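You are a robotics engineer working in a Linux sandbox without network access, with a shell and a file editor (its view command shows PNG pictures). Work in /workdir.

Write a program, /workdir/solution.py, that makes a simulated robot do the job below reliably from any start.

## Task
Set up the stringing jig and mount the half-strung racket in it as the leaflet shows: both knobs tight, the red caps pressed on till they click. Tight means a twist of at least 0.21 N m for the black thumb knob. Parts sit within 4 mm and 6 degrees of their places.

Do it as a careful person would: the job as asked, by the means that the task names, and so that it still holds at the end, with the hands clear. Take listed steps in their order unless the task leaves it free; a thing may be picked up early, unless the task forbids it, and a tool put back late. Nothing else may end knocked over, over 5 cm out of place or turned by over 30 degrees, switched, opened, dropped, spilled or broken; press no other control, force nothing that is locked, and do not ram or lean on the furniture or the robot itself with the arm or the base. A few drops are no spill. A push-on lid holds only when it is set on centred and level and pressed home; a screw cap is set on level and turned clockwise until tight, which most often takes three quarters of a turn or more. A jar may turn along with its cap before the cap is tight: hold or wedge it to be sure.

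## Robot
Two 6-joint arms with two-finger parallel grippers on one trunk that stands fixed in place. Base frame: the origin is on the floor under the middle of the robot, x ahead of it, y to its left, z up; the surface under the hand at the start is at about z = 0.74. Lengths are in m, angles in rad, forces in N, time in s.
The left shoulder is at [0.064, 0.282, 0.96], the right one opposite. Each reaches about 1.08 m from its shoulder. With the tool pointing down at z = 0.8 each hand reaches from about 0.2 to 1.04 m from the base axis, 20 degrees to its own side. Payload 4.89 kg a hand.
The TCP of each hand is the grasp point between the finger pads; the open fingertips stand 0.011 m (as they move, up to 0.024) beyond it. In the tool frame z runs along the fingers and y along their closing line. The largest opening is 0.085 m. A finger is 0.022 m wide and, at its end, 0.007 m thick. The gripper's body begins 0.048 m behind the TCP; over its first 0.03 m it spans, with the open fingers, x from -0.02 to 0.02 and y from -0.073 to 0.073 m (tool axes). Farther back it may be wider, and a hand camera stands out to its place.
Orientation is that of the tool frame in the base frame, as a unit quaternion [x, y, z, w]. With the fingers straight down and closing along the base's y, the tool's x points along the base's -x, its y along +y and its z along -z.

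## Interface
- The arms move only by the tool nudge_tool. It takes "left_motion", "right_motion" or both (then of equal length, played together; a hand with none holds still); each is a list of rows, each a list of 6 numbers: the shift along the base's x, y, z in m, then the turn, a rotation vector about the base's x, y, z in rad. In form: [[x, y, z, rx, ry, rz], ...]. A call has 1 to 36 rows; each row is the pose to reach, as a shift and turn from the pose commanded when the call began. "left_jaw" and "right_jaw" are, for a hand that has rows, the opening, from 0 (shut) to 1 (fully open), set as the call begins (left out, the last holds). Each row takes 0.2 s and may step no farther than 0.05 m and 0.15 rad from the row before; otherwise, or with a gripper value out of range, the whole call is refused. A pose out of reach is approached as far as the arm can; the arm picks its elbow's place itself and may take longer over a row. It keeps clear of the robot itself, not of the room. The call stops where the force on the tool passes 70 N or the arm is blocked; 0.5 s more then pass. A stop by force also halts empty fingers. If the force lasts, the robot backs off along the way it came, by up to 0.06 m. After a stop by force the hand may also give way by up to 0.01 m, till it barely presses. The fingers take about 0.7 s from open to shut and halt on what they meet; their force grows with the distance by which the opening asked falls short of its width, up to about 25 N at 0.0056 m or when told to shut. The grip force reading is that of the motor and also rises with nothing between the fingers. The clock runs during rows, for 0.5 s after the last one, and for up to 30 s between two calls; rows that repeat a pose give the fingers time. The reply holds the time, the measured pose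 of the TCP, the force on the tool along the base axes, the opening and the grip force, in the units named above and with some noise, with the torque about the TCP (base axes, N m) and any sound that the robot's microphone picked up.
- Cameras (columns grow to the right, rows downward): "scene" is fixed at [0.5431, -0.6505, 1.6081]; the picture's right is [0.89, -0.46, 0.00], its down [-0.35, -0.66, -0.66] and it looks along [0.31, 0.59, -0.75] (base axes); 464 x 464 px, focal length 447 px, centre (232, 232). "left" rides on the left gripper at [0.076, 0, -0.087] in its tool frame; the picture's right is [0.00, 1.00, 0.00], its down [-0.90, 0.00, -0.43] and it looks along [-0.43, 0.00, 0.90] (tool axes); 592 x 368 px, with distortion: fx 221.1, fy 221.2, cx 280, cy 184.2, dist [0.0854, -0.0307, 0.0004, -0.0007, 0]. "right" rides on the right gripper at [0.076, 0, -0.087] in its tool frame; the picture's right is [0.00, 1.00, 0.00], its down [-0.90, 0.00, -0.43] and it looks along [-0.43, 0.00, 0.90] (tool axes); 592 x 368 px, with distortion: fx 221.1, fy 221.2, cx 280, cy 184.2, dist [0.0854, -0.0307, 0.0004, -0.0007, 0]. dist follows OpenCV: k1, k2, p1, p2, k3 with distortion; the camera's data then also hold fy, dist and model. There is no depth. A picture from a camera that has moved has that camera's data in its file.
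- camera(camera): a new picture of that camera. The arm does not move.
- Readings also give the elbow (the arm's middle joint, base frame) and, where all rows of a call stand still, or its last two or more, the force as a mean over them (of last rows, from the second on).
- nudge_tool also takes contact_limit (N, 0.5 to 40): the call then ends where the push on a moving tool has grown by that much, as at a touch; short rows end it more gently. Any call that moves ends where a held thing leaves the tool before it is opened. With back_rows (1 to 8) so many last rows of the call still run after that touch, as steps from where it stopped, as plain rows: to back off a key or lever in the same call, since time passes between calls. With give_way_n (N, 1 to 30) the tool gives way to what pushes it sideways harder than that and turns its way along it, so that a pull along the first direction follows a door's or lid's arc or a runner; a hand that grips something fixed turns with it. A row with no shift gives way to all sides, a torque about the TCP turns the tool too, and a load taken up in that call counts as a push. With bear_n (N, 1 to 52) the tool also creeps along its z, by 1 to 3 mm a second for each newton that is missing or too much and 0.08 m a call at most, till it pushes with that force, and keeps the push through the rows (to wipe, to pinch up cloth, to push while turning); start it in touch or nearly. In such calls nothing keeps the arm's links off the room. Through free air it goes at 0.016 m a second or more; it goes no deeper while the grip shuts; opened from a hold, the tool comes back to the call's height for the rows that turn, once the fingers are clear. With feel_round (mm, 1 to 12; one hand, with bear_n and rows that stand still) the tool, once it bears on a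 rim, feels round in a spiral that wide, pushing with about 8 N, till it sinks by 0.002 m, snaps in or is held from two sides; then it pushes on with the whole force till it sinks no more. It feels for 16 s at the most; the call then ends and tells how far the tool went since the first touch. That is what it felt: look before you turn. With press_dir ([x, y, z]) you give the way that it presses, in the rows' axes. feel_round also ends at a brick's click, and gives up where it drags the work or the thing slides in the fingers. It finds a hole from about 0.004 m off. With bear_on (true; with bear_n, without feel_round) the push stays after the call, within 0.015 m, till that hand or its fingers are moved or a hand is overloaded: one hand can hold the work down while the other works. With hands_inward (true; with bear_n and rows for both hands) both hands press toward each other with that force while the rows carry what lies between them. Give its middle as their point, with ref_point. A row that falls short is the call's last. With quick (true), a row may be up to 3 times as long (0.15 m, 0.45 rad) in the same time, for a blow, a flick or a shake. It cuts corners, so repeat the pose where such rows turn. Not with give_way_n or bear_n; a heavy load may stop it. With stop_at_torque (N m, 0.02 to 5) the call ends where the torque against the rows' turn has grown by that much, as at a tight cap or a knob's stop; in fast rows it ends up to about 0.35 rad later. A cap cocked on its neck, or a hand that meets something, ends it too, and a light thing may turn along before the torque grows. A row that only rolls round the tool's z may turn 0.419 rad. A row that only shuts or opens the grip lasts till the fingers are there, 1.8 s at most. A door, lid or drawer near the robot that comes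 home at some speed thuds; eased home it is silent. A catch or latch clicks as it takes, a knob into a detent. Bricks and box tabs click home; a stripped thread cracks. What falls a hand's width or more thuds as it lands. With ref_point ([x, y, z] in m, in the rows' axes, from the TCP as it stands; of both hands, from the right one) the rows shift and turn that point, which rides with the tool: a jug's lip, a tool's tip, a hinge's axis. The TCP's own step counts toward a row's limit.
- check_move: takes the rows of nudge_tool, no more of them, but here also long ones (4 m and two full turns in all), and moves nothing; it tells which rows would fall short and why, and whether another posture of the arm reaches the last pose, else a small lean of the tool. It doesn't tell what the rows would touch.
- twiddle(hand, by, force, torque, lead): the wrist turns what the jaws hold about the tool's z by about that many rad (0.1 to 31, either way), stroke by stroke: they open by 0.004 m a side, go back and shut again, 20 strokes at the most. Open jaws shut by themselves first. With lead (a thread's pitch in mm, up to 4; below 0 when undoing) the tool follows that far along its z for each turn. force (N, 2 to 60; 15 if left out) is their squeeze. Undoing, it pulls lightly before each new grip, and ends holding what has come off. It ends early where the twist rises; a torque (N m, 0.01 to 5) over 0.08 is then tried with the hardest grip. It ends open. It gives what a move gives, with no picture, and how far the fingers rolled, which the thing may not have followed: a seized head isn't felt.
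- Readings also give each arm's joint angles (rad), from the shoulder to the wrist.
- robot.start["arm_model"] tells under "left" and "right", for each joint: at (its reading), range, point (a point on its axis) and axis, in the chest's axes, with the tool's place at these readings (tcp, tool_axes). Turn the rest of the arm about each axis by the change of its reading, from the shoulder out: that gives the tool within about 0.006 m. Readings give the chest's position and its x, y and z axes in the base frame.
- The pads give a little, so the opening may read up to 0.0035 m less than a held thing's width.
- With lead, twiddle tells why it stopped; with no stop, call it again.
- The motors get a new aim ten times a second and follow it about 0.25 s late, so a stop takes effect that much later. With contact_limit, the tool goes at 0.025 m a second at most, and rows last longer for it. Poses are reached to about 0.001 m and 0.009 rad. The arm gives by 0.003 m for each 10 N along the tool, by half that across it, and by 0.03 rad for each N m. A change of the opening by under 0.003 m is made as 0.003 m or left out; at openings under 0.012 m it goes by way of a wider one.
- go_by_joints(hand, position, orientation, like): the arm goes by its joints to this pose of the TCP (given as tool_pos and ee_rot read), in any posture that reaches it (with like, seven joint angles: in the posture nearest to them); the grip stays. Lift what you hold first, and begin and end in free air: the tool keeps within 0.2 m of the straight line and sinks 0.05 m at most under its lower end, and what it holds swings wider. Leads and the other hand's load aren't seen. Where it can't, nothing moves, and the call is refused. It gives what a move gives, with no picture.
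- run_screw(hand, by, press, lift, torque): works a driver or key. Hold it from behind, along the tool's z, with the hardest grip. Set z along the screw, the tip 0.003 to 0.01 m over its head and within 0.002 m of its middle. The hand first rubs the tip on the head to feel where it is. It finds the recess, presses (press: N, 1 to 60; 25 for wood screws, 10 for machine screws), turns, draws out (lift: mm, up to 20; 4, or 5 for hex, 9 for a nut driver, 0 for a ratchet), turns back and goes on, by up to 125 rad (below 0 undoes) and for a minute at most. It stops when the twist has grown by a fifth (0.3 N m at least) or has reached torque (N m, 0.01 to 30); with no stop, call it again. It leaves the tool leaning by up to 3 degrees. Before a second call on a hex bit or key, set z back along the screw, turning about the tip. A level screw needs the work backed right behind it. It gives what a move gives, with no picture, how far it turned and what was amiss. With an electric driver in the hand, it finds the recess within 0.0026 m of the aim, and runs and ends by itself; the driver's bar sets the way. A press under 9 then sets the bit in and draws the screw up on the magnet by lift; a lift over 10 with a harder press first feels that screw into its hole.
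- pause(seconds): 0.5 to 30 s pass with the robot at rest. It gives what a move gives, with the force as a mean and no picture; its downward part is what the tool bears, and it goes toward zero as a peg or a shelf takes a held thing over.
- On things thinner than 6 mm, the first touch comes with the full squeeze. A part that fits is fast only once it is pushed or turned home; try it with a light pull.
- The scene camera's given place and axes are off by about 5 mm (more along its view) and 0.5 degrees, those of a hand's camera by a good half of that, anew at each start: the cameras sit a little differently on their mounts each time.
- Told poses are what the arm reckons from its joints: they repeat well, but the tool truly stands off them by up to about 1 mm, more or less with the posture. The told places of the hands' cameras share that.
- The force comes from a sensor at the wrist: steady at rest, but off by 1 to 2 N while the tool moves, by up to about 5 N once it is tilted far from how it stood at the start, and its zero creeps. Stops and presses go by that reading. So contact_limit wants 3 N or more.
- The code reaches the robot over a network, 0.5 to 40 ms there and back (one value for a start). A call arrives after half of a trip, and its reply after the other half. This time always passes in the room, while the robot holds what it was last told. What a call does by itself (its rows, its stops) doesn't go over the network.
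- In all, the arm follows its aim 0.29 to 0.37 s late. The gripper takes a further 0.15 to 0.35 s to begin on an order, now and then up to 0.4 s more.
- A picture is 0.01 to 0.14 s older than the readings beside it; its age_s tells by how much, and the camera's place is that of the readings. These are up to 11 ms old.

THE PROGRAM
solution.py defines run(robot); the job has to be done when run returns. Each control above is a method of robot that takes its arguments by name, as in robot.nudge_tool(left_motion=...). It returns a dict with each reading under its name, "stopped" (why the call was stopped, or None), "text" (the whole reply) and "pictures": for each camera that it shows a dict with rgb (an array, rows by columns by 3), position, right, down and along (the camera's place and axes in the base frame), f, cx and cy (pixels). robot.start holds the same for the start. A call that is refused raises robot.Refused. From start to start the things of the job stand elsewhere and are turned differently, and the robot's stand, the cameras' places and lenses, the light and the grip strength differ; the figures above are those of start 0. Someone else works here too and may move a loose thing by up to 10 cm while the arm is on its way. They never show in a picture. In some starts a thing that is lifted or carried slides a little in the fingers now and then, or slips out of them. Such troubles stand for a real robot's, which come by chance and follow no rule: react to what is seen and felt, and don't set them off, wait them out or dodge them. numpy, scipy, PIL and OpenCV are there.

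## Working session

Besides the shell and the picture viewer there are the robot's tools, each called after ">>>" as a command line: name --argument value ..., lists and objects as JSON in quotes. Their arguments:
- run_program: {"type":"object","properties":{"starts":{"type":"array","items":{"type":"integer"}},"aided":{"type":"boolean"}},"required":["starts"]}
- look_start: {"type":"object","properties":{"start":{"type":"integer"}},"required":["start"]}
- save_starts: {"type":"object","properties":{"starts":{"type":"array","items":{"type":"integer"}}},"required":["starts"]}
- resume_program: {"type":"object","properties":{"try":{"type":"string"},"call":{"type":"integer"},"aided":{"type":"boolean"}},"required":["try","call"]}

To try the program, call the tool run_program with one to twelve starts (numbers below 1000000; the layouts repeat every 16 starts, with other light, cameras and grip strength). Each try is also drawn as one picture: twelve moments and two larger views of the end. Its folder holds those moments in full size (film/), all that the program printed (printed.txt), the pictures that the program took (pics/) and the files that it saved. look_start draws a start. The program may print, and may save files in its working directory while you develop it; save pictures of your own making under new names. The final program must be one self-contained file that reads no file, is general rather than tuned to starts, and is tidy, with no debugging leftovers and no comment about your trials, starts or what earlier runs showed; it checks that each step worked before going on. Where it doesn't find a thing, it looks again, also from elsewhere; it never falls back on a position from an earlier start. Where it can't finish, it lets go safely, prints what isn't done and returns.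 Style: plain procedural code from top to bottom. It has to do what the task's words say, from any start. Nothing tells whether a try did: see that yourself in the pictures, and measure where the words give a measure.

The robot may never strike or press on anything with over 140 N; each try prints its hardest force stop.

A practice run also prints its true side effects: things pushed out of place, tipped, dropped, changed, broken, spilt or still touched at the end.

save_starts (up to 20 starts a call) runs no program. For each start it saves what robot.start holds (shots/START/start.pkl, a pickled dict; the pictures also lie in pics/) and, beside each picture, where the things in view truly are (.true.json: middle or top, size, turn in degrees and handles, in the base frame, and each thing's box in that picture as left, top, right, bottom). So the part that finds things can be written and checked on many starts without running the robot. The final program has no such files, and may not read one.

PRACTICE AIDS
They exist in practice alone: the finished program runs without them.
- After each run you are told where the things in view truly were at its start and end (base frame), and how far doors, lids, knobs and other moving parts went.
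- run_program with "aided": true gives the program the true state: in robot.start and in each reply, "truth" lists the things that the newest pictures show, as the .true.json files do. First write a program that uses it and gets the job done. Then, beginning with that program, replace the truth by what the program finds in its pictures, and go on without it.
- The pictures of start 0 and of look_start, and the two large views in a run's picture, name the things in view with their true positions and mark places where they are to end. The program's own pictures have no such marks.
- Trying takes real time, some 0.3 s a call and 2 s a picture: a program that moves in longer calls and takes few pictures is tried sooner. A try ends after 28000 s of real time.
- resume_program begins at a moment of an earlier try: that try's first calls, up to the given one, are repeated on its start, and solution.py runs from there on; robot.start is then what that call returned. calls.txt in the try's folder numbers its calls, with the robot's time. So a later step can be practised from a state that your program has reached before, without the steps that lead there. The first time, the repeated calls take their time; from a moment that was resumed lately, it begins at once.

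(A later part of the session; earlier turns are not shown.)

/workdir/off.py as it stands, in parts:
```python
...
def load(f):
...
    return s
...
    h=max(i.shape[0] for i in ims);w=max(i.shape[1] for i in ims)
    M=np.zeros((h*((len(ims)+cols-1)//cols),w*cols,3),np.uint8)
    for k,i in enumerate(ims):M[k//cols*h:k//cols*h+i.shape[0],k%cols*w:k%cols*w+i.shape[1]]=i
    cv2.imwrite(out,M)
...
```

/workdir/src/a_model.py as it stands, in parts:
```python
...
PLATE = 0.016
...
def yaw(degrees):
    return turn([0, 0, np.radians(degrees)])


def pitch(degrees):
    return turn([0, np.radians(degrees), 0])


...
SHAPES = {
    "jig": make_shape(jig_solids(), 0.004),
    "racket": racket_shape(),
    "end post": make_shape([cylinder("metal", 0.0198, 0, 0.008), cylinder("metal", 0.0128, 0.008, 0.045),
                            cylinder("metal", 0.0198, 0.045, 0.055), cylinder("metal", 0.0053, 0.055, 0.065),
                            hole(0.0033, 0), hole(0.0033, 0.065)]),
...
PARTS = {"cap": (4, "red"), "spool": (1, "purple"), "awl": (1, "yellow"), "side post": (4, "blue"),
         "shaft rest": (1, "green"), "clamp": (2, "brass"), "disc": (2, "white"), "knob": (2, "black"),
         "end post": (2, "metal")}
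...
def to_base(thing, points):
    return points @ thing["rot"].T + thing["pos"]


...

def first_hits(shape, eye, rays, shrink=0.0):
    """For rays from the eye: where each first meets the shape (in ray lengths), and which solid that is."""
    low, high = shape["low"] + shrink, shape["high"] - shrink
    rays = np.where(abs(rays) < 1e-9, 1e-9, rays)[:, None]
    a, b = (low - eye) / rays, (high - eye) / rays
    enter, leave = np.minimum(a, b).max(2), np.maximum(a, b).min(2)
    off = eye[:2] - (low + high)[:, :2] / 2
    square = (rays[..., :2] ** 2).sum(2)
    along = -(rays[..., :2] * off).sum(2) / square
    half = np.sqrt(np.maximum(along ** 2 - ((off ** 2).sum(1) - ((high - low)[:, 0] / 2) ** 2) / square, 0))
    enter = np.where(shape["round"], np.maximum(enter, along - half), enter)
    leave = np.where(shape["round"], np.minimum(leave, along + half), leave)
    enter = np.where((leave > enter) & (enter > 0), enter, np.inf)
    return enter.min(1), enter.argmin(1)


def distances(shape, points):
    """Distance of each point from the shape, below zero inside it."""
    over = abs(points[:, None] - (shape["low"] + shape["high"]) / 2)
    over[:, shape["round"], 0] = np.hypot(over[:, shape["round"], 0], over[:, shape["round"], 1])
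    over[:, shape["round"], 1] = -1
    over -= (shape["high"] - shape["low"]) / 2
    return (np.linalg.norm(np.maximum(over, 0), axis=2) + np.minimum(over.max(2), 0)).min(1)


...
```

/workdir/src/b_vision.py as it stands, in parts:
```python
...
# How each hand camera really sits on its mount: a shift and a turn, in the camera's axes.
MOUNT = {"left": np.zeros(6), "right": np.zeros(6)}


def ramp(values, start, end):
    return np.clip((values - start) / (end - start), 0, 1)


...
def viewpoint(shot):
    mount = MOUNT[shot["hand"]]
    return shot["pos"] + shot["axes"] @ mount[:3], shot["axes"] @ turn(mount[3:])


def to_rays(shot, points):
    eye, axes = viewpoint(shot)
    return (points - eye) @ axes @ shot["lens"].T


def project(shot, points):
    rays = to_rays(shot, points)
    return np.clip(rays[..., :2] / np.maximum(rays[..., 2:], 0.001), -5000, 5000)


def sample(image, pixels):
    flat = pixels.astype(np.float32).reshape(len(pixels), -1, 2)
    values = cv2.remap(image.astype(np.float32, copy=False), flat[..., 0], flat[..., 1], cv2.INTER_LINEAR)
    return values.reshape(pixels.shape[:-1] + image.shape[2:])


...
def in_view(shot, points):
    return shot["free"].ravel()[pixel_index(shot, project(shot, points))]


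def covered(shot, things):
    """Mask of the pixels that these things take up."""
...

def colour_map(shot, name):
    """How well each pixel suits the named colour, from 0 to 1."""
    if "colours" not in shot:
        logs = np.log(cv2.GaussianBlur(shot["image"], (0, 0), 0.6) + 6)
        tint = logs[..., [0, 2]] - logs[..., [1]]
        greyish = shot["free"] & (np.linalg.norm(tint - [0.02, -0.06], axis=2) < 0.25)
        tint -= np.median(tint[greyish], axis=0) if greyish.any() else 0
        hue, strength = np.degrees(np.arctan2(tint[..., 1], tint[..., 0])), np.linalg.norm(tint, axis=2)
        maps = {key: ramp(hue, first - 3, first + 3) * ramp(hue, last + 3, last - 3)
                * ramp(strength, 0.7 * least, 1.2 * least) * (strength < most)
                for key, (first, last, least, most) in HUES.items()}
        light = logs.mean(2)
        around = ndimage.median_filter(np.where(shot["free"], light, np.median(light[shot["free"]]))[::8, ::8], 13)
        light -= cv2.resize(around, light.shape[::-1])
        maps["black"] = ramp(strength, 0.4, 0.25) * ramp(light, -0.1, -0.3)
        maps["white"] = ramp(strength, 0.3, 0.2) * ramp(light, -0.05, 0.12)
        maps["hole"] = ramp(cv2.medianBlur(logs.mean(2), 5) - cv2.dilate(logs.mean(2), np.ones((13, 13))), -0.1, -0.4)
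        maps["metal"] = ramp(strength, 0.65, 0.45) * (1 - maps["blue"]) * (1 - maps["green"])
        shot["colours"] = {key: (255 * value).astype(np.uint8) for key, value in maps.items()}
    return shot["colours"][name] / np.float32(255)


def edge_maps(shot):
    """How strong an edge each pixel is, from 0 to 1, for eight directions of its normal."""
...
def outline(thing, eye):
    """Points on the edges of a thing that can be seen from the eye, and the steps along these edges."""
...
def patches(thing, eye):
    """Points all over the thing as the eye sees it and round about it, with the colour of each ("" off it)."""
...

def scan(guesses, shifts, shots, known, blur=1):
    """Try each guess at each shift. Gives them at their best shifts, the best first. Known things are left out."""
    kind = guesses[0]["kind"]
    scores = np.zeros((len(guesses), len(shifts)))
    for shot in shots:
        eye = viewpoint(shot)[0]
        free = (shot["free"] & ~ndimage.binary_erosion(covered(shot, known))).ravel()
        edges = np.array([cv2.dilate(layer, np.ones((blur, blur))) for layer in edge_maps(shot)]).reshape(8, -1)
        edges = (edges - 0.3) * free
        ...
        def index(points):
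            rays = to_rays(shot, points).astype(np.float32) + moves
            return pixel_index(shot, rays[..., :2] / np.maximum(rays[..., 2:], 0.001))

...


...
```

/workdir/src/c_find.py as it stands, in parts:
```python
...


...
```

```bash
        for guess, score in zip(guesses, scores):
            points, steps = outline(guess, eye)
            along = project(shot, points + steps) - project(shot, points)
            normal = np.round(np.arctan2(along[:, 0], -along[:, 1]) * 8 / np.pi).astype(int) % 8
            length = np.minimum(np.linalg.norm(along, axis=1), 4)
            score += edges[normal, index(points)] @ length / length.sum()
            if tints:
                points, colours = patches(guess, eye)
                for name in tints:
                    score += tints[name][index(points[colours == name])].sum(1) * 0.6 / (colours != "").sum()
                if kind != "end post":
                    score -= 0.3 * tints[PARTS[kind][1]][index(points[colours == ""])].mean(1)
    order = np.argsort(-scores.max(1))
    return [dict(guesses[k], pos=guesses[k]["pos"] + shifts[scores[k].argmax()]) for k in order]


def shift_grid(reach_x, reach_y, step, heights=(0.0,)):
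    xs, ys = (np.arange(-round(reach / step), round(reach / step) + 1) * step for reach in (reach_x, reach_y))
    return np.stack(np.meshgrid(xs, ys, heights), -1).reshape(-1, 3)


GRID = np.stack(np.meshgrid(np.arange(0.54, 1.16, 0.004), np.arange(-0.7, 0.84, 0.004), indexing="ij"), -1)


def top_view(shots, layers, height, known=()):
    """The mean of one layer per picture, laid out on GRID at this height, and how many pictures see each cell."""
    points = np.dstack([GRID, np.full(GRID.shape[:2], height)])
    total, count = np.zeros(GRID.shape[:2]), np.zeros(GRID.shape[:2])
    for shot, layer in zip(shots, layers):
        pixels, eye = project(shot, points), viewpoint(shot)[0]
        steep = ramp(-unit(points - eye)[..., 2], 0.45, 0.7)
        seen = sample(shot["free"] & ~covered(shot, known), pixels) * steep
        total += sample(layer, pixels) * seen
        count += seen
    return total / np.maximum(count, 0.5), count
EOF
cat > src/c_find.py <<'EOF'


# ---------------------------------------------------------------- finding things

FREE_PLAY = (0.01, 0.01, 0.006, 15, 15, 15)
FLAT_PLAY = (0.01, 0.01, 0, 0, 0, 10)
SURE = 0.3


def facing(shots, point, most=4):
    """The nearest pictures that show this point."""
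    shots = [shot for shot in shots if in_view(shot, point) and np.linalg.norm(shot["pos"] - point) < 0.45]
    return sorted(shots, key=lambda shot: np.linalg.norm(shot["pos"] - point))[:most]


def resting(kind, spot, rot, floor=TABLE):
    """A thing turned like this, with its middle over the spot, on the floor."""
    thing = make_thing(kind, (0, 0, 0), rot)
    thing["pos"] = np.array([*(spot[:2] - middle_of(thing)[:2]), floor - lowest(thing)])
    return thing


def find_jig(shots):
    guesses = [make_thing("jig", (0.85, 0.05, TABLE), yaw(angle)) for angle in range(-12, 13, 2)]
    guess = scan(guesses, shift_grid(0.13, 0.25, 0.006), shots, [], 5)[0]
    jig = fit(guess, shots, [], FLAT_PLAY, reaches=(8, 6, 4, 3, 2))
    return jig if likeness(jig, shots, [])[0] > 0.2 else None


def calibrate(jig, shots):
    """Learn from several views of the jig how one hand's camera sits; gives the jig as that hand sees it."""
    mount, jig = MOUNT[shots[0]["hand"]], dict(jig)
    stiffness = np.diag(np.array([0.01, 0.01, 0.03] + [0.004] * 3 + [0.008] * 3) ** -2)
    for reach in (10, 8, 6, 5, 4, 3, 2, 2, 1.5, 1.5):
        rows = []
        for shot in shots:
            eye, axes = viewpoint(shot)
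            points, pull, offset, clear, length = match_edges(jig, shot, [], reach)
            rows.append(np.column_stack([pull[:, :2], np.cross(points - jig["pos"], pull)[:, 2], -pull @ axes,
                                         -np.cross(points - eye, pull) @ axes, offset, clear ** 2 * length]))
        rows = np.vstack(rows)
        step = robust_step(rows[:, :9], rows[:, 9], rows[:, 10], stiffness, np.r_[0, 0, 0, mount], reach / 3)
        jig["pos"], jig["rot"] = jig["pos"] + [*step[:2], 0], turn(UP * step[2]) @ jig["rot"]
        mount += step[3:]
    return jig


def find_boards(shots):
    wood = top_view(shots, [colour_map(shot, "wood") for shot in shots], TABLE + BOARD)[0] > 0.4
    labels, count = ndimage.label(ndimage.binary_opening(ndimage.binary_fill_holes(wood), iterations=2))
    boards = []
    for cells in (GRID[labels == k + 1] for k in range(count)):
        middle, size, angle = cv2.minAreaRect(cells.astype(np.float32))
        if len(cells) > 800 and max(size) < 0.4:
            x, y = np.array(size) / 2 + 0.002
            shape = make_shape([block("wood", (-x, x), (-y, y), (0, BOARD))], 0.005)
            boards.append(make_thing("board", (*middle, TABLE), yaw(angle), shape))
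    return boards


def find_racket(shots, known):
    orange = top_view(shots, [colour_map(shot, "orange") for shot in shots], TABLE + 0.02)[0] > 0.5
    labels, count = ndimage.label(orange)
    if not count:
        return None
    cells = GRID[labels == np.bincount(labels[orange]).argmax()]
    along = np.linalg.eigh(np.cov(cells.T) + 1e-9 * np.eye(2))[1][:, 1]
    guesses = []
    for angle in np.degrees(np.arctan2(along[1], along[0])) + np.add.outer([0, 180], np.arange(-4, 4.1, 0.5)).ravel():
        rot = yaw(angle) @ pitch(91)
        guesses.append(make_thing("racket", np.r_[cells.mean(0), TABLE + 0.013] + 0.45 * rot[:, 2], rot))
    guess = scan(guesses, shift_grid(0.012, 0.012, 0.004) @ yaw(0).T if False else
                 shift_grid(0.048, 0.008, 0.004) @ yaw(np.degrees(np.arctan2(along[1], along[0]))).T, shots, known, 3)[0]
    racket = fit(guess, shots, known, (0.002, 0.01, 0.01, 2, 0.3, 2), guess["rot"], (5, 4, 3, 2, 2))
    return racket if likeness(racket, shots, known)[0] > 0.2 else None


def seeds(kind, shots, known):
    """Spots where the colour of this kind gathers, the likeliest first."""
    colour = PARTS[kind][1]
    layers = [colour_map(shot, colour) for shot in shots]
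    if colour == "metal":
        layers = [layer * cv2.GaussianBlur(edge_maps(shot).max(0), (0, 0), 2) for layer, shot in zip(layers, shots)]
    best = np.zeros(GRID.shape[:2])
    tall = SHAPES[kind]["high"][:, 2].max()
    for height in (0.016, 0.008 + 0.7 * tall):
        view = top_view(shots, layers, TABLE + height, known)[0]
        best = np.maximum(best, ndimage.gaussian_filter(view, 2) - ndimage.gaussian_filter(view, 8))
    peaks = (best == ndimage.maximum_filter(best, 9)) & (best > max(0.08, 0.3 * best.max()))
    return GRID[peaks][np.argsort(-best[peaks])]


def postures(kind):
    """Ways that a part may rest: first upright, then tipped over an edge, lying or on its head."""
    spins = range(0, 180, 12) if kind == "clamp" else [0]
    upright = [yaw(spin) for spin in spins]
    if kind == "clamp":
        odd = [rot @ yaw(way) @ pitch(15) @ yaw(-way) for rot in upright for way in range(0, 360, 90)]
        odd += [yaw(way) @ pitch(97) @ yaw(spin) for way in range(0, 360, 12) for spin in (0, 90)]
    else:
        odd = [yaw(way) @ pitch(tip) for tip in (12, 22) for way in range(0, 360, 45)]
        odd += [yaw(way) @ pitch(90) for way in range(0, 360, 12)] + [pitch(180)]
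    return upright, odd


def settle(thing, shots, known):
    """Fit a loose part freely, then stand it square on the table or a board if it all but does so."""
    thing = fit(thing, shots, known, FREE_PLAY)
    floor = min((TABLE, TABLE + BOARD, TABLE + PLATE), key=lambda level: abs(level - thing["pos"][2]))
    if lean(thing) < 5 and abs(floor - thing["pos"][2]) < 0.003 and thing["kind"] != "awl":
        spin = np.degrees(np.arctan2(thing["rot"][1, 0], thing["rot"][0, 0]))
        thing = fit(resting(thing["kind"], middle_of(thing), yaw(spin), floor), shots, known, FLAT_PLAY, reaches=(2, 1.5))
    thing["score"], thing["views"] = likeness(thing, shots, known)
    return thing


def overlaps(thing, known):
    inner = to_base(thing, (thing["shape"]["low"] + thing["shape"]["high"]) / 2)
    inner = np.vstack([inner, middle_of(thing)])
    return any(distances(other["shape"], to_own(other, inner)).min() < 0 for other in known)


def search_spot(kind, spot, shots, known):
    """The pose of this kind of part that best explains the pictures round the spot."""
    shots = facing(shots, np.r_[spot, TABLE + 0.025])
    solid = [thing for thing in known if thing["kind"] not in ("board", "jig")]
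    best = dict(score=0)
    for rots, tries in zip(postures(kind), (2, 4)):
        if shots and best["score"] < 0.6:
            shifts = shift_grid(0.021, 0.021, 0.003, (0, BOARD, 0.015) if kind == "awl" else (0, BOARD))
            for guess in scan([resting(kind, spot, rot) for rot in rots], shifts, shots, solid, 2)[:tries]:
                thing = settle(guess, shots, solid)
                thing["score"] *= min(1, thing["views"] / 1.2)
                if thing["score"] > best["score"] and not overlaps(thing, known):
                    best = thing
    return best


def find_parts(kind, wanted, shots, known):
    """Up to so many parts of this kind that are not among the known things."""
    found = []
    for spot in seeds(kind, shots, [thing for thing in known if thing["kind"] != "board"])[:wanted + 8]:
        if sum(thing["score"] > 0.5 for thing in found) >= wanted:
            break
        if all(np.linalg.norm(middle_of(thing)[:2] - spot) > 0.02 for thing in found):
            found.append(search_spot(kind, spot, shots, known + found))
            LOG.append((kind, spot, found[-1]))
            found = [thing for thing in found if thing["score"] > SURE]
    return sorted(found, key=lambda thing: -thing["score"])[:wanted]
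EOF
cat > off.py <<'EOF'
import pickle,sys,time,glob
exec(''.join(open('src/%s.py'%n).read() for n in('a_model','b_vision','c_find')))
np.set_printoptions(precision=4,suppress=True,linewidth=170)
LOG=[]
def load(f):
    d=pickle.load(open(f,'rb'));h={'l':'left','r':'right'}[f.split('/')[-1][0]];r=d['r']
    s=make_shot(h,d['pic'],np.array(r[h+'_tool_pos']),Rotation.from_quat(r[h+'_ee_rot']).as_matrix(),r[h+'_width']);s['truth']=d['truth'];s['name']=f.split('/')[-1][:-4]
    return s
def draw(s,things,sc=2,gamma=0.8):
    im=cv2.resize(np.clip(255*(s['image'][:,:,::-1]/255)**gamma*np.where(s['free'],1,0.6)[...,None],0,255).astype(np.uint8),None,fx=sc,fy=sc,interpolation=cv2.INTER_CUBIC)
    for t in things:
        P,_=outline(t,viewpoint(s)[0]);P=P[unhidden(s,P,[o for o in things if o is not t])]
        for u,v in project(s,P): cv2.circle(im,(int((u+.5)*sc),int((v+.5)*sc)),1 if sc>2 else 0,(0,255,0),-1)
    return im
def tile(ims,cols,out='v/a.png'):
    h=max(i.shape[0] for i in ims);w=max(i.shape[1] for i in ims)
    M=np.zeros((h*((len(ims)+cols-1)//cols),w*cols,3),np.uint8)
    for k,i in enumerate(ims):M[k//cols*h:k//cols*h+i.shape[0],k%cols*w:k%cols*w+i.shape[1]]=i
    cv2.imwrite(out,M)
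NAMES={'cap':'red','spool':'purple','awl':'yellow','side post':'blue side','shaft rest':'green','clamp':'brass','disc':'white','knob':'black','end post':'silver'}
def cmp(t,truth):
    c=[x for x in truth if x['name'].startswith(NAMES[t['kind']])]
    if not c: return ''
    x=min(c,key=lambda x:np.linalg.norm(x['centre']-middle_of(t)))
    d=(middle_of(t)-x['centre'])*1000
    return 'err %s tilt %d'%(d.round(1),x['tilt']) if np.linalg.norm(d)<45 else 'no truth near'
def survey(d,show=True):
    for h in MOUNT: MOUNT[h][:]=0
    S=[load(f) for f in sorted(glob.glob(d+'/[rl]??.pkl'),key=lambda f:f[-6:])]
    truth=S[0]['truth'];t0=time.time()
    jig=find_jig(S[4:7]);print('jig',jig['pos'],truth[0]['centre'],likeness(jig,S[4:7],[]),time.time()-t0)
    for sh in(S[4:7],S[11:14]):
        j=calibrate(jig,sh);print(j['pos'],j['rot'][1,0],MOUNT[sh[0]['hand']],likeness(j,sh,[]))
    known=[j]+find_boards(S)
    for b in known[1:]:print('board',b['pos'],b['shape']['high'],b['rot'][:2,0])
    r=find_racket(S,[j]);print('racket',r and (middle_of(r),r['rot'][:,2],likeness(r,S,[j])),time.time()-t0)
    if r: known.append(r)
    for kind,(n,_) in PARTS.items():
        LOG.clear()
        f=find_parts(kind,n,S,known);known+=f
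        for k,sp,t in LOG:
            if t['score']>0: print('  %s%-10s'%('*' if any(t is x for x in f) else ' ',k),sp,'q %.2f v %.1f'%(t['score'],t['views']),middle_of(t),'lean %.0f'%lean(t),cmp(t,truth))
        if len(f)<n: print('MISSING',kind,n-len(f))
    print('time',time.time()-t0)
    if show: tile([draw(S[k],known) for k in(0,1,3,7,8,9)],2)
    return S,known
if __name__=='__main__':
    for a in sys.argv[1:]: print('=====',a);survey(a)
EOF
python off.py runs/007_start16
```

```text
===== runs/007_start16
jig [0.8588 0.0336 0.74  ] [0.858, -0.011, 0.793] (np.float64(0.43081774826324826), 2.193668682652574) 16.277888536453247
[0.8587 0.0354 0.74  ] -0.004327445232411139 [ 0.0028 -0.001  -0.0024 -0.0044 -0.0018  0.0023] (np.float64(0.6124685459744618), 2.1995702583066343)
[0.8578 0.0358 0.74  ] 0.00372798710094737 [-0.0017 -0.0002 -0.0077 -0.0016  0.0028 -0.0038] (np.float64(0.7334200615094317), 2.1313884236845047)
board [ 0.712 -0.29   0.74 ] [[0.112 0.086 0.008]] [0. 1.]
board [0.912 0.416 0.74 ] [[0.142 0.078 0.008]] [0. 1.]
racket (array([0.6849, 0.1887, 0.7515]), array([ 0.122 ,  0.9924, -0.0128]), (np.float64(0.5554898705801927), 3.0240047600847806)) 29.901695251464844
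  *cap        [ 0.652 -0.28 ] q 0.79 v 2.0 [ 0.6507 -0.2799  0.7571] lean 0 
  *cap        [0.992 0.376] q 0.86 v 2.9 [0.9956 0.3744 0.7538] lean 22 
  *cap        [0.864 0.432] q 0.77 v 3.0 [0.8619 0.4313 0.7571] lean 0 
  *cap        [0.86  0.492] q 0.77 v 2.9 [0.8596 0.4901 0.7571] lean 0 
  *spool      [0.888 0.324] q 0.74 v 4.0 [0.8846 0.3237 0.7613] lean 0 err [-0.4 -0.3  0.3] tilt 0
   awl        [ 0.724 -0.396] q 0.19 v 2.0 [ 0.7331 -0.375   0.7558] lean 93 no truth near
   awl        [ 0.648 -0.216] q 0.18 v 3.0 [ 0.6574 -0.1954  0.7542] lean 88 no truth near
   awl        [ 0.644 -0.268] q 0.15 v 2.6 [ 0.6406 -0.2474  0.7547] lean 93 no truth near
  *awl        [0.96  0.304] q 0.34 v 3.1 [0.9557 0.3044 0.798 ] lean 2 err [ 0.7 -0.6 -3. ] tilt 0
   awl        [ 0.7   -0.348] q 0.15 v 2.0 [ 0.6991 -0.342   0.8035] lean 10 no truth near
   awl        [ 0.684 -0.16 ] q 0.06 v 2.7 [ 0.67   -0.1792  0.7869] lean 0 no truth near
  *side post  [ 0.824 -0.4  ] q 0.64 v 3.6 [ 0.8413 -0.4     0.7556] lean 89 err [-0.7 -0.   1.6] tilt 90
  *side post  [ 0.704 -0.32 ] q 0.48 v 2.0 [ 0.7075 -0.3189  0.7877] lean 0 err [-0.5 -0.9  0.7] tilt 0
  *side post  [ 0.704 -0.208] q 0.47 v 2.5 [ 0.7078 -0.2069  0.7876] lean 0 err [-0.2 -0.9  0.6] tilt 0
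  *side post  [ 0.704 -0.264] q 0.44 v 2.0 [ 0.7077 -0.263   0.7876] lean 0 err [-0.3 -1.   0.6] tilt 0
   side post  [ 0.868 -0.644] q 0.20 v 1.0 [ 0.8457 -0.6662  0.7536] lean 85 no truth near
   side post  [ 0.828 -0.544] q 0.21 v 1.0 [ 0.8286 -0.5545  0.7631] lean 89 no truth near
   side post  [ 0.692 -0.576] q 0.21 v 1.0 [ 0.7121 -0.5756  0.7611] lean 95 no truth near
   side post  [ 0.896 -0.7  ] q 0.17 v 1.0 [ 0.8812 -0.682   0.7543] lean 92 no truth near
   side post  [ 0.7   -0.552] q 0.20 v 1.0 [ 0.7134 -0.5752  0.7612] lean 87 no truth near
   side post  [ 0.708 -0.612] q 0.21 v 1.0 [ 0.7176 -0.6325  0.7615] lean 92 no truth near
   side post  [ 0.748 -0.56 ] q 0.25 v 1.6 [ 0.7692 -0.5548  0.7627] lean 87 no truth near
   side post  [ 0.756 -0.66 ] q 0.14 v 1.4 [ 0.7519 -0.6754  0.7623] lean 92 no truth near
  *shaft rest [ 0.88  -0.356] q 0.71 v 3.0 [ 0.88   -0.3542  0.7682] lean 0 err [-0.  -0.2  0.2] tilt 0
  *clamp      [ 0.724 -0.392] q 0.48 v 2.0 [ 0.7225 -0.3983  0.777 ] lean 0 err [-0.5 -2.3  0. ] tilt 0
  *clamp      [ 0.648 -0.216] q 0.44 v 2.9 [ 0.651  -0.2212  0.777 ] lean 0 err [ 0.  -1.2  0. ] tilt 0
   clamp      [ 0.648 -0.26 ] q 0.10 v 1.9 [ 0.6446 -0.2484  0.7673] lean 98 err [ -6.4 -28.4  -9.7] tilt 0
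  *disc       [0.952 0.452] q 0.67 v 4.0 [0.9567 0.4523 0.7543] lean 0 err [-1.3 -0.7  0.3] tilt 0
  *disc       [0.968 0.52 ] q 0.65 v 4.0 [0.9692 0.522  0.7543] lean 0 err [-1.8 -1.   0.3] tilt 0
  *knob       [0.876 0.376] q 0.55 v 3.6 [0.8745 0.377  0.7601] lean 0 no truth near
  *knob       [0.932 0.384] q 0.52 v 4.0 [0.9293 0.3845 0.7599] lean 5 err [-0.7  0.5 -0.1] tilt 0
   end post   [1.112 0.012] q 0.22 v 0.9 [ 1.1326 -0.0099  0.7594] lean 84 no truth near
   end post   [ 1.076 -0.14 ] q 0.21 v 1.6 [ 1.0699 -0.1197  0.7777] lean 16 no truth near
  *end post   [ 0.864 -0.328] q 0.59 v 2.6 [ 0.8426 -0.3274  0.7601] lean 91 err [-0.4 -0.4  1.1] tilt 90
  *end post   [ 1.08  -0.192] q 0.34 v 1.0 [ 1.0964 -0.1956  0.7609] lean 89 no truth near
   end post   [ 1.06  -0.004] q 0.24 v 2.9 [ 1.0727 -0.0243  0.7649] lean 87 no truth near
   end post   [1.088 0.22 ] q 0.27 v 2.8 [1.1002 0.2154 0.7733] lean 87 no truth near
   end post   [ 1.056 -0.204] q 0.23 v 0.8 [ 1.0752 -0.1985  0.7762] lean 12 no truth near
   end post   [1.048 0.124] q 0.33 v 3.4 [1.0707 0.1207 0.758 ] lean 89 no truth near
   end post   [ 1.128 -0.132] q 0.29 v 1.0 [ 1.1069 -0.1112  0.7599] lean 96 no truth near
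   end post   [ 1.132 -0.188] q 0.08 v 0.3 [ 1.1396 -0.1947  0.7592] lean 91 no truth near
time 159.46012616157532
```

```bash
cd /workdir && OMP_NUM_THREADS=1 OPENBLAS_NUM_THREADS=1 python -m cProfile -s tottime off.py runs/007_start17 | grep -v "no truth near" | head -70
```

```text
===== runs/007_start17
jig [0.8598 0.0336 0.74  ] [0.858, -0.011, 0.793] (np.float64(0.49709463666601333), 2.1876468004948286) 16.296818733215332
[0.8585 0.035  0.74  ] -0.0033093752822822373 [ 0.0011 -0.0002 -0.0036 -0.0006  0.003  -0.002 ] (np.float64(0.7355005453165653), 2.2023615484488963)
[0.8589 0.0355 0.74  ] -0.0025307085071427054 [-0.001   0.001  -0.001   0.      0.0011 -0.0019] (np.float64(0.6341263949325837), 2.066903635441691)
board [ 0.712 -0.29   0.74 ] [[0.112 0.086 0.008]] [0. 1.]
board [0.914 0.414 0.74 ] [[0.144 0.076 0.008]] [0. 1.]
racket (array([0.6861, 0.19  , 0.7501]), array([ 0.1263,  0.9919, -0.0149]), (np.float64(0.5559351975383322), 3.0085922784819696)) 32.44137740135193
  *cap        [ 0.64  -0.368] q 0.82 v 2.0 [ 0.6418 -0.3676  0.7571] lean 0 
  *cap        [0.86  0.396] q 0.74 v 3.9 [0.8594 0.3975 0.7571] lean 0 
  *cap        [0.86 0.54] q 0.72 v 2.0 [0.8606 0.5385 0.7571] lean 0 
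  *cap        [0.9   0.488] q 0.74 v 3.0 [0.9004 0.4906 0.7571] lean 0 
  *spool      [1.    0.356] q 0.77 v 2.0 [0.998  0.3556 0.7576] lean 16 err [ 2.  -0.4 -1.4] tilt 16
   awl        [0.96  0.304] q 0.28 v 3.0 [0.9573 0.3033 0.7969] lean 3 err [ 2.3 -1.7 -4.1] tilt 0
   awl        [1.012 0.308] q 0.02 v 2.2 [0.9888 0.3054 0.7893] lean 2 err [ 33.8   0.4 -11.7] tilt 0
MISSING awl 1
  *side post  [ 0.704 -0.372] q 0.57 v 2.0 [ 0.7078 -0.375   0.7876] lean 0 err [-0.2 -1.   0.6] tilt 0
  *side post  [ 0.704 -0.208] q 0.55 v 2.6 [ 0.7082 -0.2071  0.7876] lean 0 err [ 0.2 -1.1  0.6] tilt 0
  *side post  [ 0.704 -0.264] q 0.43 v 2.0 [ 0.7082 -0.2634  0.7876] lean 0 err [ 0.2 -1.4  0.6] tilt 0
  *side post  [ 0.704 -0.32 ] q 0.46 v 2.0 [ 0.7081 -0.3193  0.7876] lean 0 err [ 0.1 -1.3  0.6] tilt 0
  *shaft rest [ 0.768 -0.356] q 0.75 v 3.9 [ 0.7649 -0.3516  0.7761] lean 0 err [-0.1 -0.6  0.1] tilt 0
  *clamp      [ 0.636 -0.216] q 0.54 v 2.9 [ 0.6337 -0.2248  0.777 ] lean 0 err [ 0.7 -0.8  0. ] tilt 0
  *clamp      [ 0.652 -0.3  ] q 0.61 v 2.0 [ 0.6509 -0.3008  0.777 ] lean 0 err [-0.1 -0.8 -0. ] tilt 0
  *disc       [0.956 0.452] q 0.57 v 4.0 [0.9596 0.4524 0.7543] lean 0 err [ 1.6 -0.6  0.3] tilt 0
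  *disc       [0.976 0.544] q 0.58 v 3.7 [0.9805 0.546  0.7543] lean 0 err [ 1.5 -1.   0.3] tilt 0
  *knob       [0.936 0.372] q 0.37 v 4.0 [0.9356 0.3717 0.7601] lean 0 err [ 1.6 -0.3  0.1] tilt 0
MISSING end post 1
time 193.19610452651978
         11998510 function calls (11982088 primitive calls) in 196.815 seconds

   Ordered by: internal time

   ncalls  tottime  percall  cumtime  percall filename:lineno(function)
    18932   69.454    0.004   81.321    0.004 <string>:472(index)
   294571   20.689    0.000   20.689    0.000 {method 'reduce' of 'numpy.ufunc' objects}
       91   15.245    0.168  135.565    1.490 <string>:459(scan)
    18565   14.760    0.001   29.441    0.002 <string>:175(first_hits)
    24259    5.592    0.000   10.243    0.000 <string>:272(pixel_index)
   124201    4.260    0.000    4.260    0.000 <string>:21(turn)
   142199    4.007    0.000    4.007    0.000 _methods.py:98(_clip)
     3513    3.798    0.001   37.754    0.011 <string>:374(match_edges)
     9667    3.617    0.000   24.351    0.003 <string>:326(outline)
   108371    3.024    0.000    8.733    0.000 <string>:256(to_rays)
    53523    2.675    0.000    8.788    0.000 numeric.py:1556(cross)
    85718    2.665    0.000   10.996    0.000 <string>:261(project)
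   117784    2.259    0.000    6.346    0.000 <string>:251(viewpoint)
   323473    2.209    0.000    3.296    0.000 numeric.py:1420(normalize_axis_tuple)
   126828    2.173    0.000    5.915    0.000 _linalg.py:2623(norm)
   274910    2.031    0.000    2.031    0.000 {method 'astype' of 'numpy.ndarray' objects}
    48202    1.911    0.000    6.037    0.000 <string>:53(spaced)
   131179    1.865    0.000    1.865    0.000 <string>:155(to_base)
     5472    1.609    0.000   14.047    0.003 <string>:348(patches)
     5719    1.522    0.000    1.522    0.000 {built-in method scipy.ndimage._nd_image.binary_erosion}
   160569    1.522    0.000    5.469    0.000 numeric.py:1482(moveaxis)
     4147    1.342    0.000   22.608    0.005 <string>:361(unhidden)
     4065    1.257    0.000    1.257    0.000 {remap}
      244    1.051    0.004    2.507    0.010 <string>:314(edge_maps)
   142199    0.914    0.000    5.754    0.000 fromnumeric.py:2241(clip)
    48202    0.909    0.000    1.592    0.000 _shape_base_impl.py:1211(tile)
   204194    0.888    0.000    0.888    0.000 {built-in method numpy.array}
     1854    0.814    0.000    0.814    0.000 {dilate}
     1789    0.707    0.000    1.623    0.001 <string>:292(colour_map)
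       20    0.649    0.032    8.684    0.434 <string>:500(top_view)
    48202    0.617    0.000    0.729    0.000 numeric.py:910(outer)
     1206    0.561    0.000    1.032    0.001 <string>:402(robust_step)
     5486    0.556    0.000    0.939    0.000 _linalg.py:1689(svd)
      524    0.533    0.001    7.857    0.015 <string>:282(covered)
1319771/1318457    0.496    0.000    0.497    0.000 {built-in method builtins.len}
   209837    0.486    0.000    5.350    0.000 fromnumeric.py:51(_wrapfunc)
    11339    0.468    0.000    3.473    0.000 _methods.py:117(_mean)
     9048    0.436    0.000    1.535    0.000 <string>:33(unit)
```

View /workdir/v/a.png

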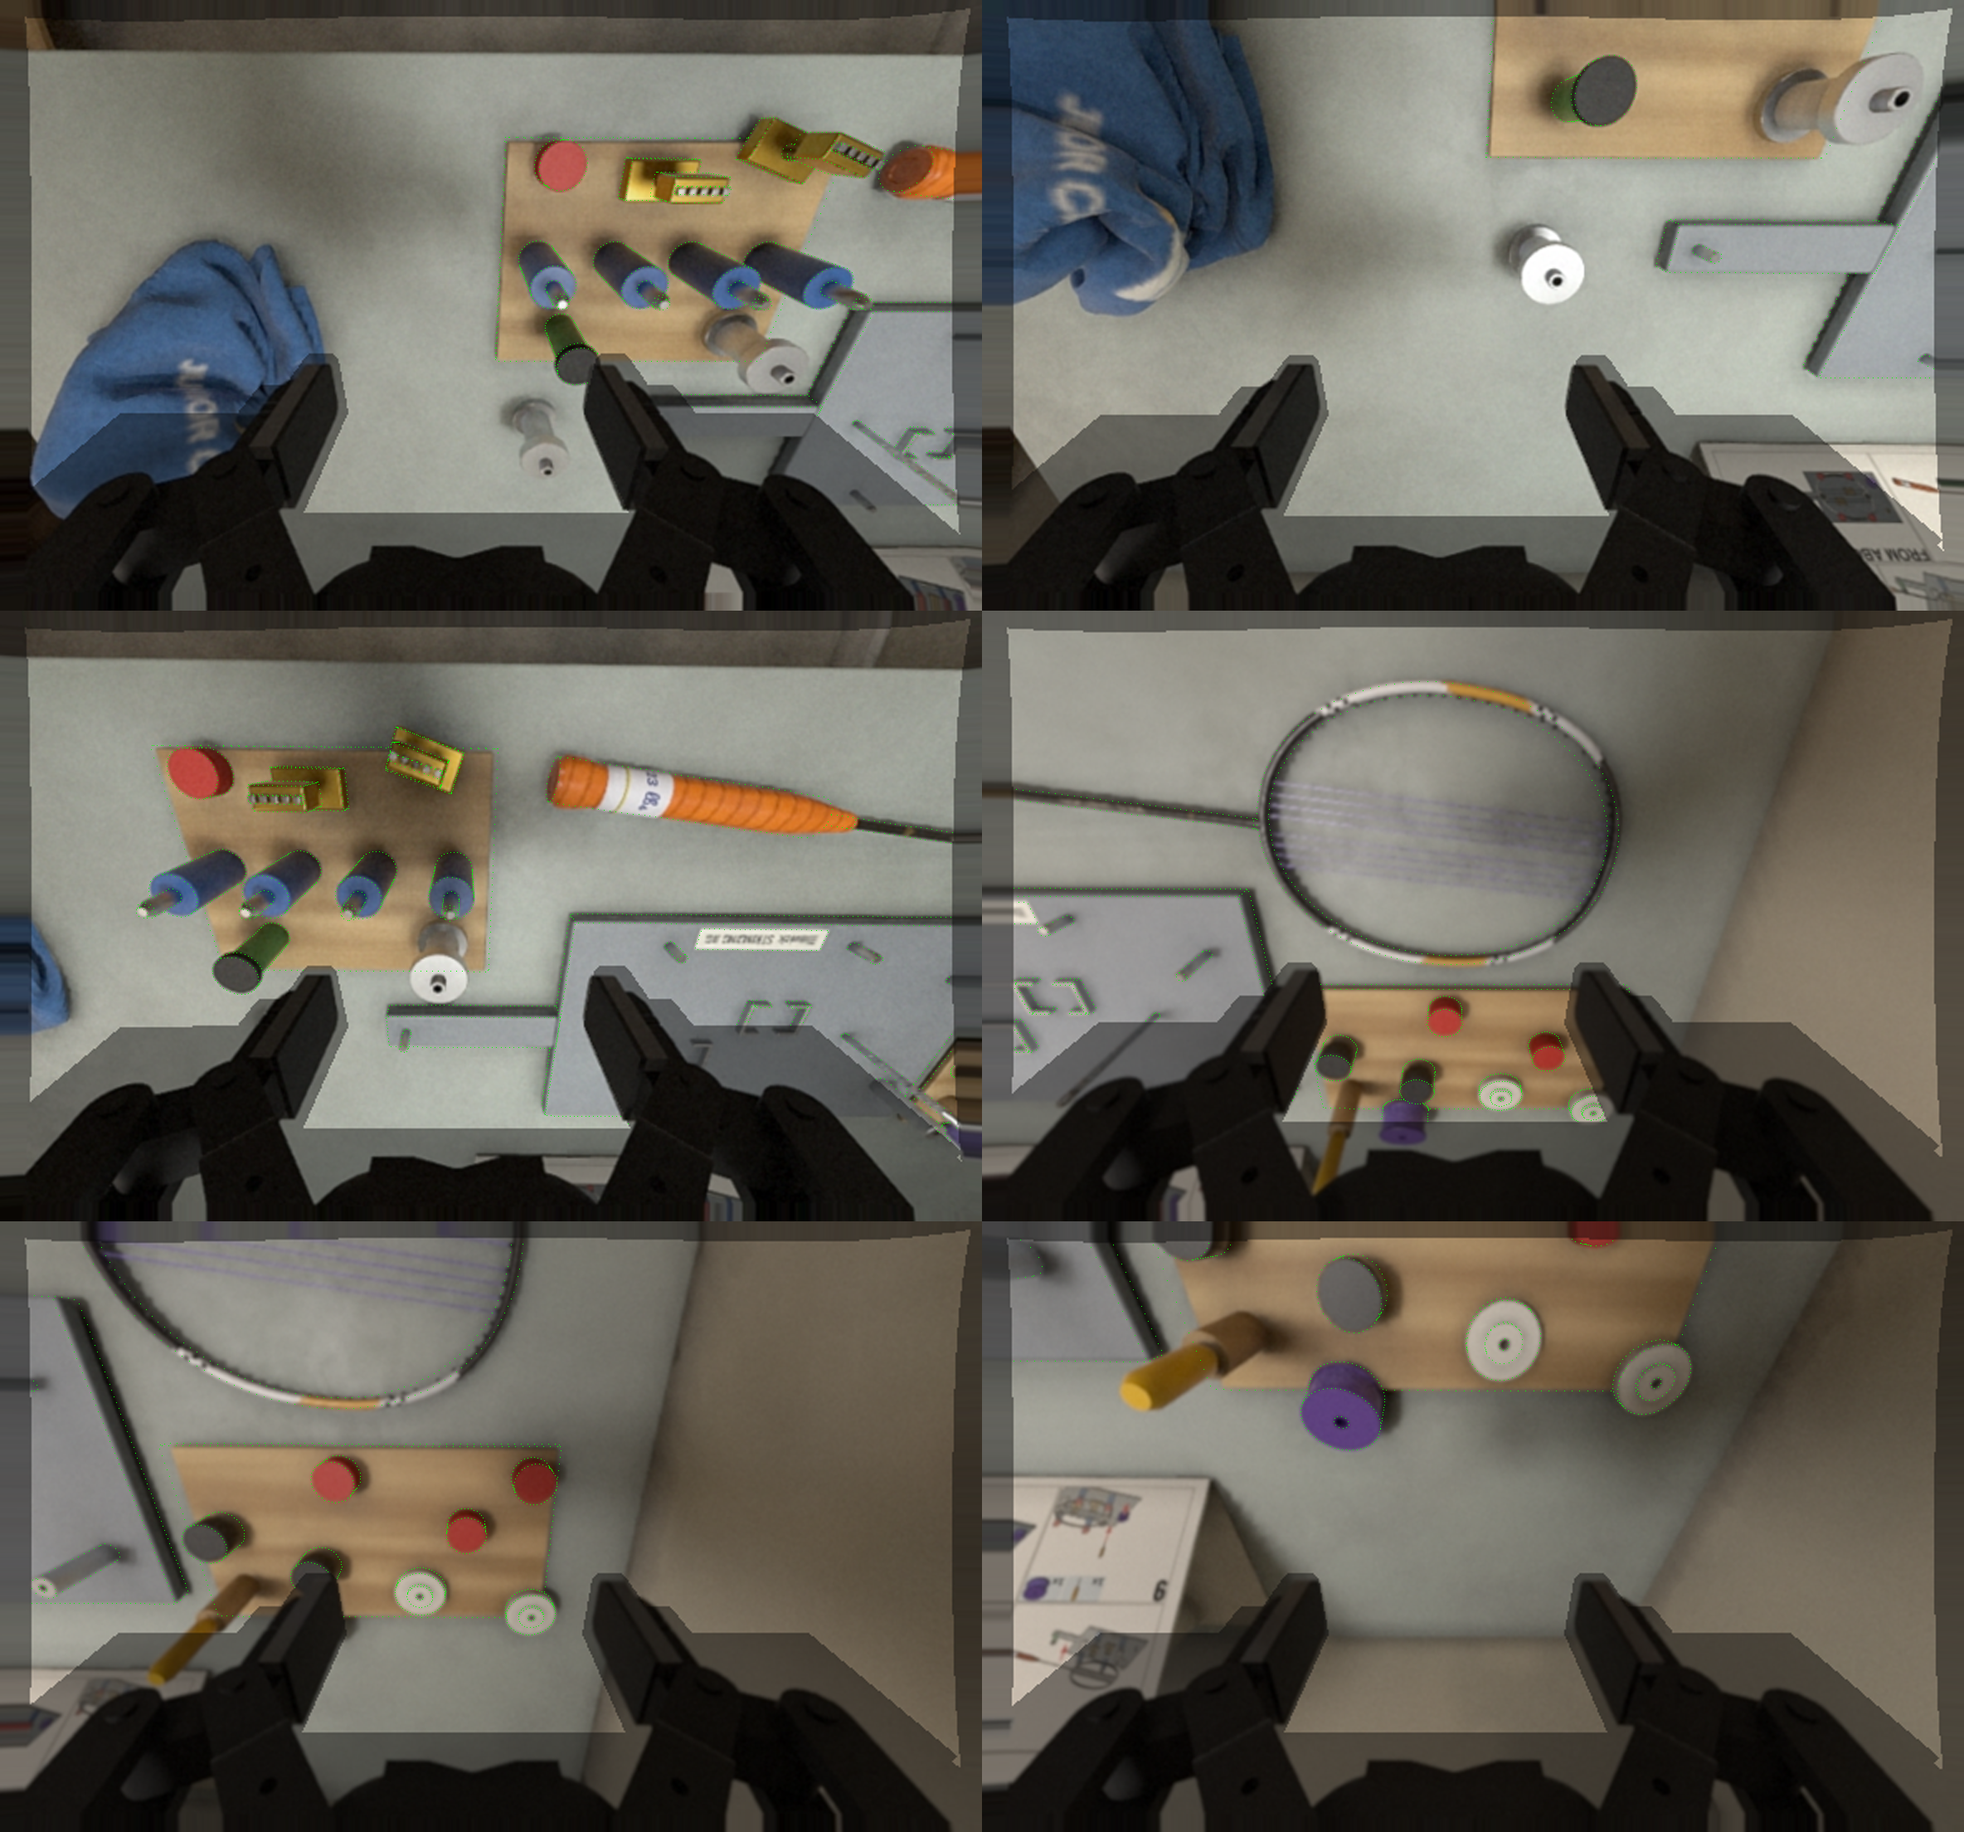

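```bash
cd /workdir && python - <<'EOF'
import re
a=open('src/a_model.py').read()
old=a[a.index('def first_hits'):a.index('def distances')]
new='''def first_hits(shape, eye, rays, shrink=0.0):
    """For rays from the eye: where each first meets the shape (in ray lengths), and which solid that is."""
    low, high = (shape["low"] + shrink - eye).T[..., None], (shape["high"] - shrink - eye).T[..., None]
    rays = np.where(abs(rays) < 1e-9, 1e-9, rays).T.copy()[:, None]
    a, b = low / rays, high / rays
    enter, leave = np.minimum(a, b).max(0), np.maximum(a, b).min(0)
    (x, y, _), (radius, _, _) = (low + high)[:, shape["round"]] / 2, (high - low)[:, shape["round"]] / 2
    square = rays[0] ** 2 + rays[1] ** 2
    along = (rays[0] * x + rays[1] * y) / square
    half = np.sqrt(np.maximum(along ** 2 - (x * x + y * y - radius ** 2) / square, 0))
    enter[shape["round"]] = np.maximum(enter[shape["round"]], along - half)
    leave[shape["round"]] = np.minimum(leave[shape["round"]], along + half)
    enter[(leave <= enter) | (enter <= 0)] = np.inf
    return enter.min(0), enter.argmin(0)


'''
a=a.replace(old,new)
open('src/a_model.py','w').write(a)
b=open('src/b_vision.py').read()
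old=b[b.index('def scan('):b.index('def shift_grid')]
new='''def scan(guesses, shifts, shots, known, blur):
    """Try each guess at each shift. Gives them at their best shifts, the best first. Known things are left out."""
    kind = guesses[0]["kind"]
    scores = np.zeros((len(guesses), len(shifts)))
    for shot in shots:
        eye = viewpoint(shot)[0]
        free = shot["free"] & ~ndimage.binary_erosion(covered(shot, known))
        edges = [(cv2.dilate(layer, np.ones((blur, blur))) - 0.3) * free for layer in edge_maps(shot)]
        tints = {name: (colour_map(shot, name) - 0.5) * free
                 for name in set(guesses[0]["shape"]["colours"]) - {"any"} if kind in PARTS}
        moves = to_rays(shot, eye + shifts).T.astype(np.float32, order="C")[:, None]

        def total(layer, rays, weights):
            if not len(rays):
                return 0
            x, y, z = rays.T.astype(np.float32)[..., None] + moves
            return weights.astype(np.float32) @ cv2.remap(layer, x / z, y / z, cv2.INTER_NEAREST)

        for guess, score in zip(guesses, scores):
            points, steps = outline(guess, eye)
            along, rays = project(shot, points + steps) - project(shot, points), to_rays(shot, points)
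            normal = np.round(np.arctan2(along[:, 0], -along[:, 1]) * 8 / np.pi) % 8
            length = np.minimum(np.linalg.norm(along, axis=1), 4)
            for k in range(8):
                score += total(edges[k], rays[normal == k], length[normal == k] / length.sum())
            if tints:
                points, colours = patches(guess, eye)
                rays, off = to_rays(shot, points), colours == ""
                weights = np.where(off, -0.3 / off.sum(), 0.6 / (~off).sum())
                for name, layer in tints.items():
                    chosen = (colours == name) | off & (name == PARTS[kind][1] != "metal")
                    score += total(layer, rays[chosen], weights[chosen])
    order = np.argsort(-scores.max(1))
    return [dict(guesses[k], pos=guesses[k]["pos"] + shifts[scores[k].argmax()]) for k in order]


'''
b=b.replace(old,new)
b=b.replace('''MOUNT = {"left": np.zeros(6), "right": np.zeros(6)}
''','''MOUNT = {"left": np.zeros(6), "right": np.zeros(6)}
# The tint that each hand camera gives to the bare table.
CAST = {"left": np.zeros(2), "right": np.zeros(2)}
''')
b=b.replace('''def colour_map(shot, name):''','''def tint_map(shot):
    logs = np.log(cv2.GaussianBlur(shot["image"], (0, 0), 0.6) + 6)
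    return logs[..., [0, 2]] - logs[..., [1]] - CAST[shot["hand"]], logs.mean(2)


def colour_map(shot, name):''')
b=b.replace('''        logs = np.log(cv2.GaussianBlur(shot["image"], (0, 0), 0.6) + 6)
        tint = logs[..., [0, 2]] - logs[..., [1]]
        greyish = shot["free"] & (np.linalg.norm(tint - [0.02, -0.06], axis=2) < 0.25)
        tint -= np.median(tint[greyish], axis=0) if greyish.any() else 0
''','''        tint, light = tint_map(shot)
''')
b=b.replace('''        light = logs.mean(2)
''','''        maps["hole"] = ramp(cv2.medianBlur(light, 3) - cv2.dilate(light, np.ones((13, 13))), -0.1, -0.4)
''')
b=b.replace('''        maps["hole"] = ramp(cv2.medianBlur(logs.mean(2), 5) - cv2.dilate(logs.mean(2), np.ones((13, 13))), -0.1, -0.4)
''','')
open('src/b_vision.py','w').write(b)
c=open('src/c_find.py').read()
c=c.replace('''        mount += step[3:]
    return jig
''','''        mount += step[3:]
    plate = to_base(jig, shift_grid(0.08, 0.13, 0.01, [PLATE]))
    tints = np.vstack([sample(tint_map(shot)[0], project(shot, plate))[in_view(shot, plate)] for shot in shots])
    CAST[shots[0]["hand"]] += np.median(tints, axis=0) - PLATE_TINT
    return jig
''').replace('SURE = 0.3\n','SURE = 0.3\nPLATE_TINT = (-0.01, 0.075)\n')
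open('src/c_find.py','w').write(c)
EOF
cat > t1.py <<'EOF'
from off import *
ims=[]
for st in (16,20,23):
  for h in MOUNT: MOUNT[h][:]=0;CAST[h][:]=0
  S=[load(f) for f in sorted(glob.glob('runs/007_start%d/[rl]??.pkl'%st),key=lambda f:f[-6:])]
  t0=time.time();jig=find_jig(S[4:7]);print(time.time()-t0)
  for sh in(S[4:7],S[11:14]): j=calibrate(jig,sh)
  print(CAST)
  v=np.dstack([top_view(S,[s['image'][...,k] for s in S],0.742)[0] for k in(2,1,0)])
  w,c=top_view(S,[tint_map(s)[0]@[1,-1] for s in S],0.74)
  ims+= [cv2.resize(x.astype(np.uint8),None,fx=2.3,fy=2.3) for x in(v,np.dstack([np.clip(w*400+80,0,255)]*3))]
  if st==16:
    s=S[7];R=yaw(83)@pitch(91);p=np.array([0.685,0.19,0.7455])+0.2065*R[:,2]*[1,1,0]
    g=np.stack(np.meshgrid(np.arange(-.15,.15,.0003),np.arange(-.12,.12,.0003)),-1)
    P=p+g[...,:1]*R[:,2]+g[...,1:]*R[:,1]
    o=sample(s['image'],project(s,P))[...,::-1].astype(np.uint8).copy()
    for x in SHAPES['racket']['frame']: cv2.circle(o,(int((x[2]+.15)/.0003),int((x[1]+.12)/.0003)),2,(0,255,0),-1)
    cv2.imwrite('v/b.png',o)
tile(ims,2)
EOF
python t1.py
```

```text
3.053720235824585
{'left': array([ 0.0101, -0.0627]), 'right': array([ 0.012 , -0.0801])}
2.9555838108062744
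{'left': array([-0.0613, -0.0604]), 'right': array([-0.0292, -0.0652])}
2.7467002868652344
{'left': array([-0.0041, -0.0866]), 'right': array([-0.0035, -0.0764])}
```

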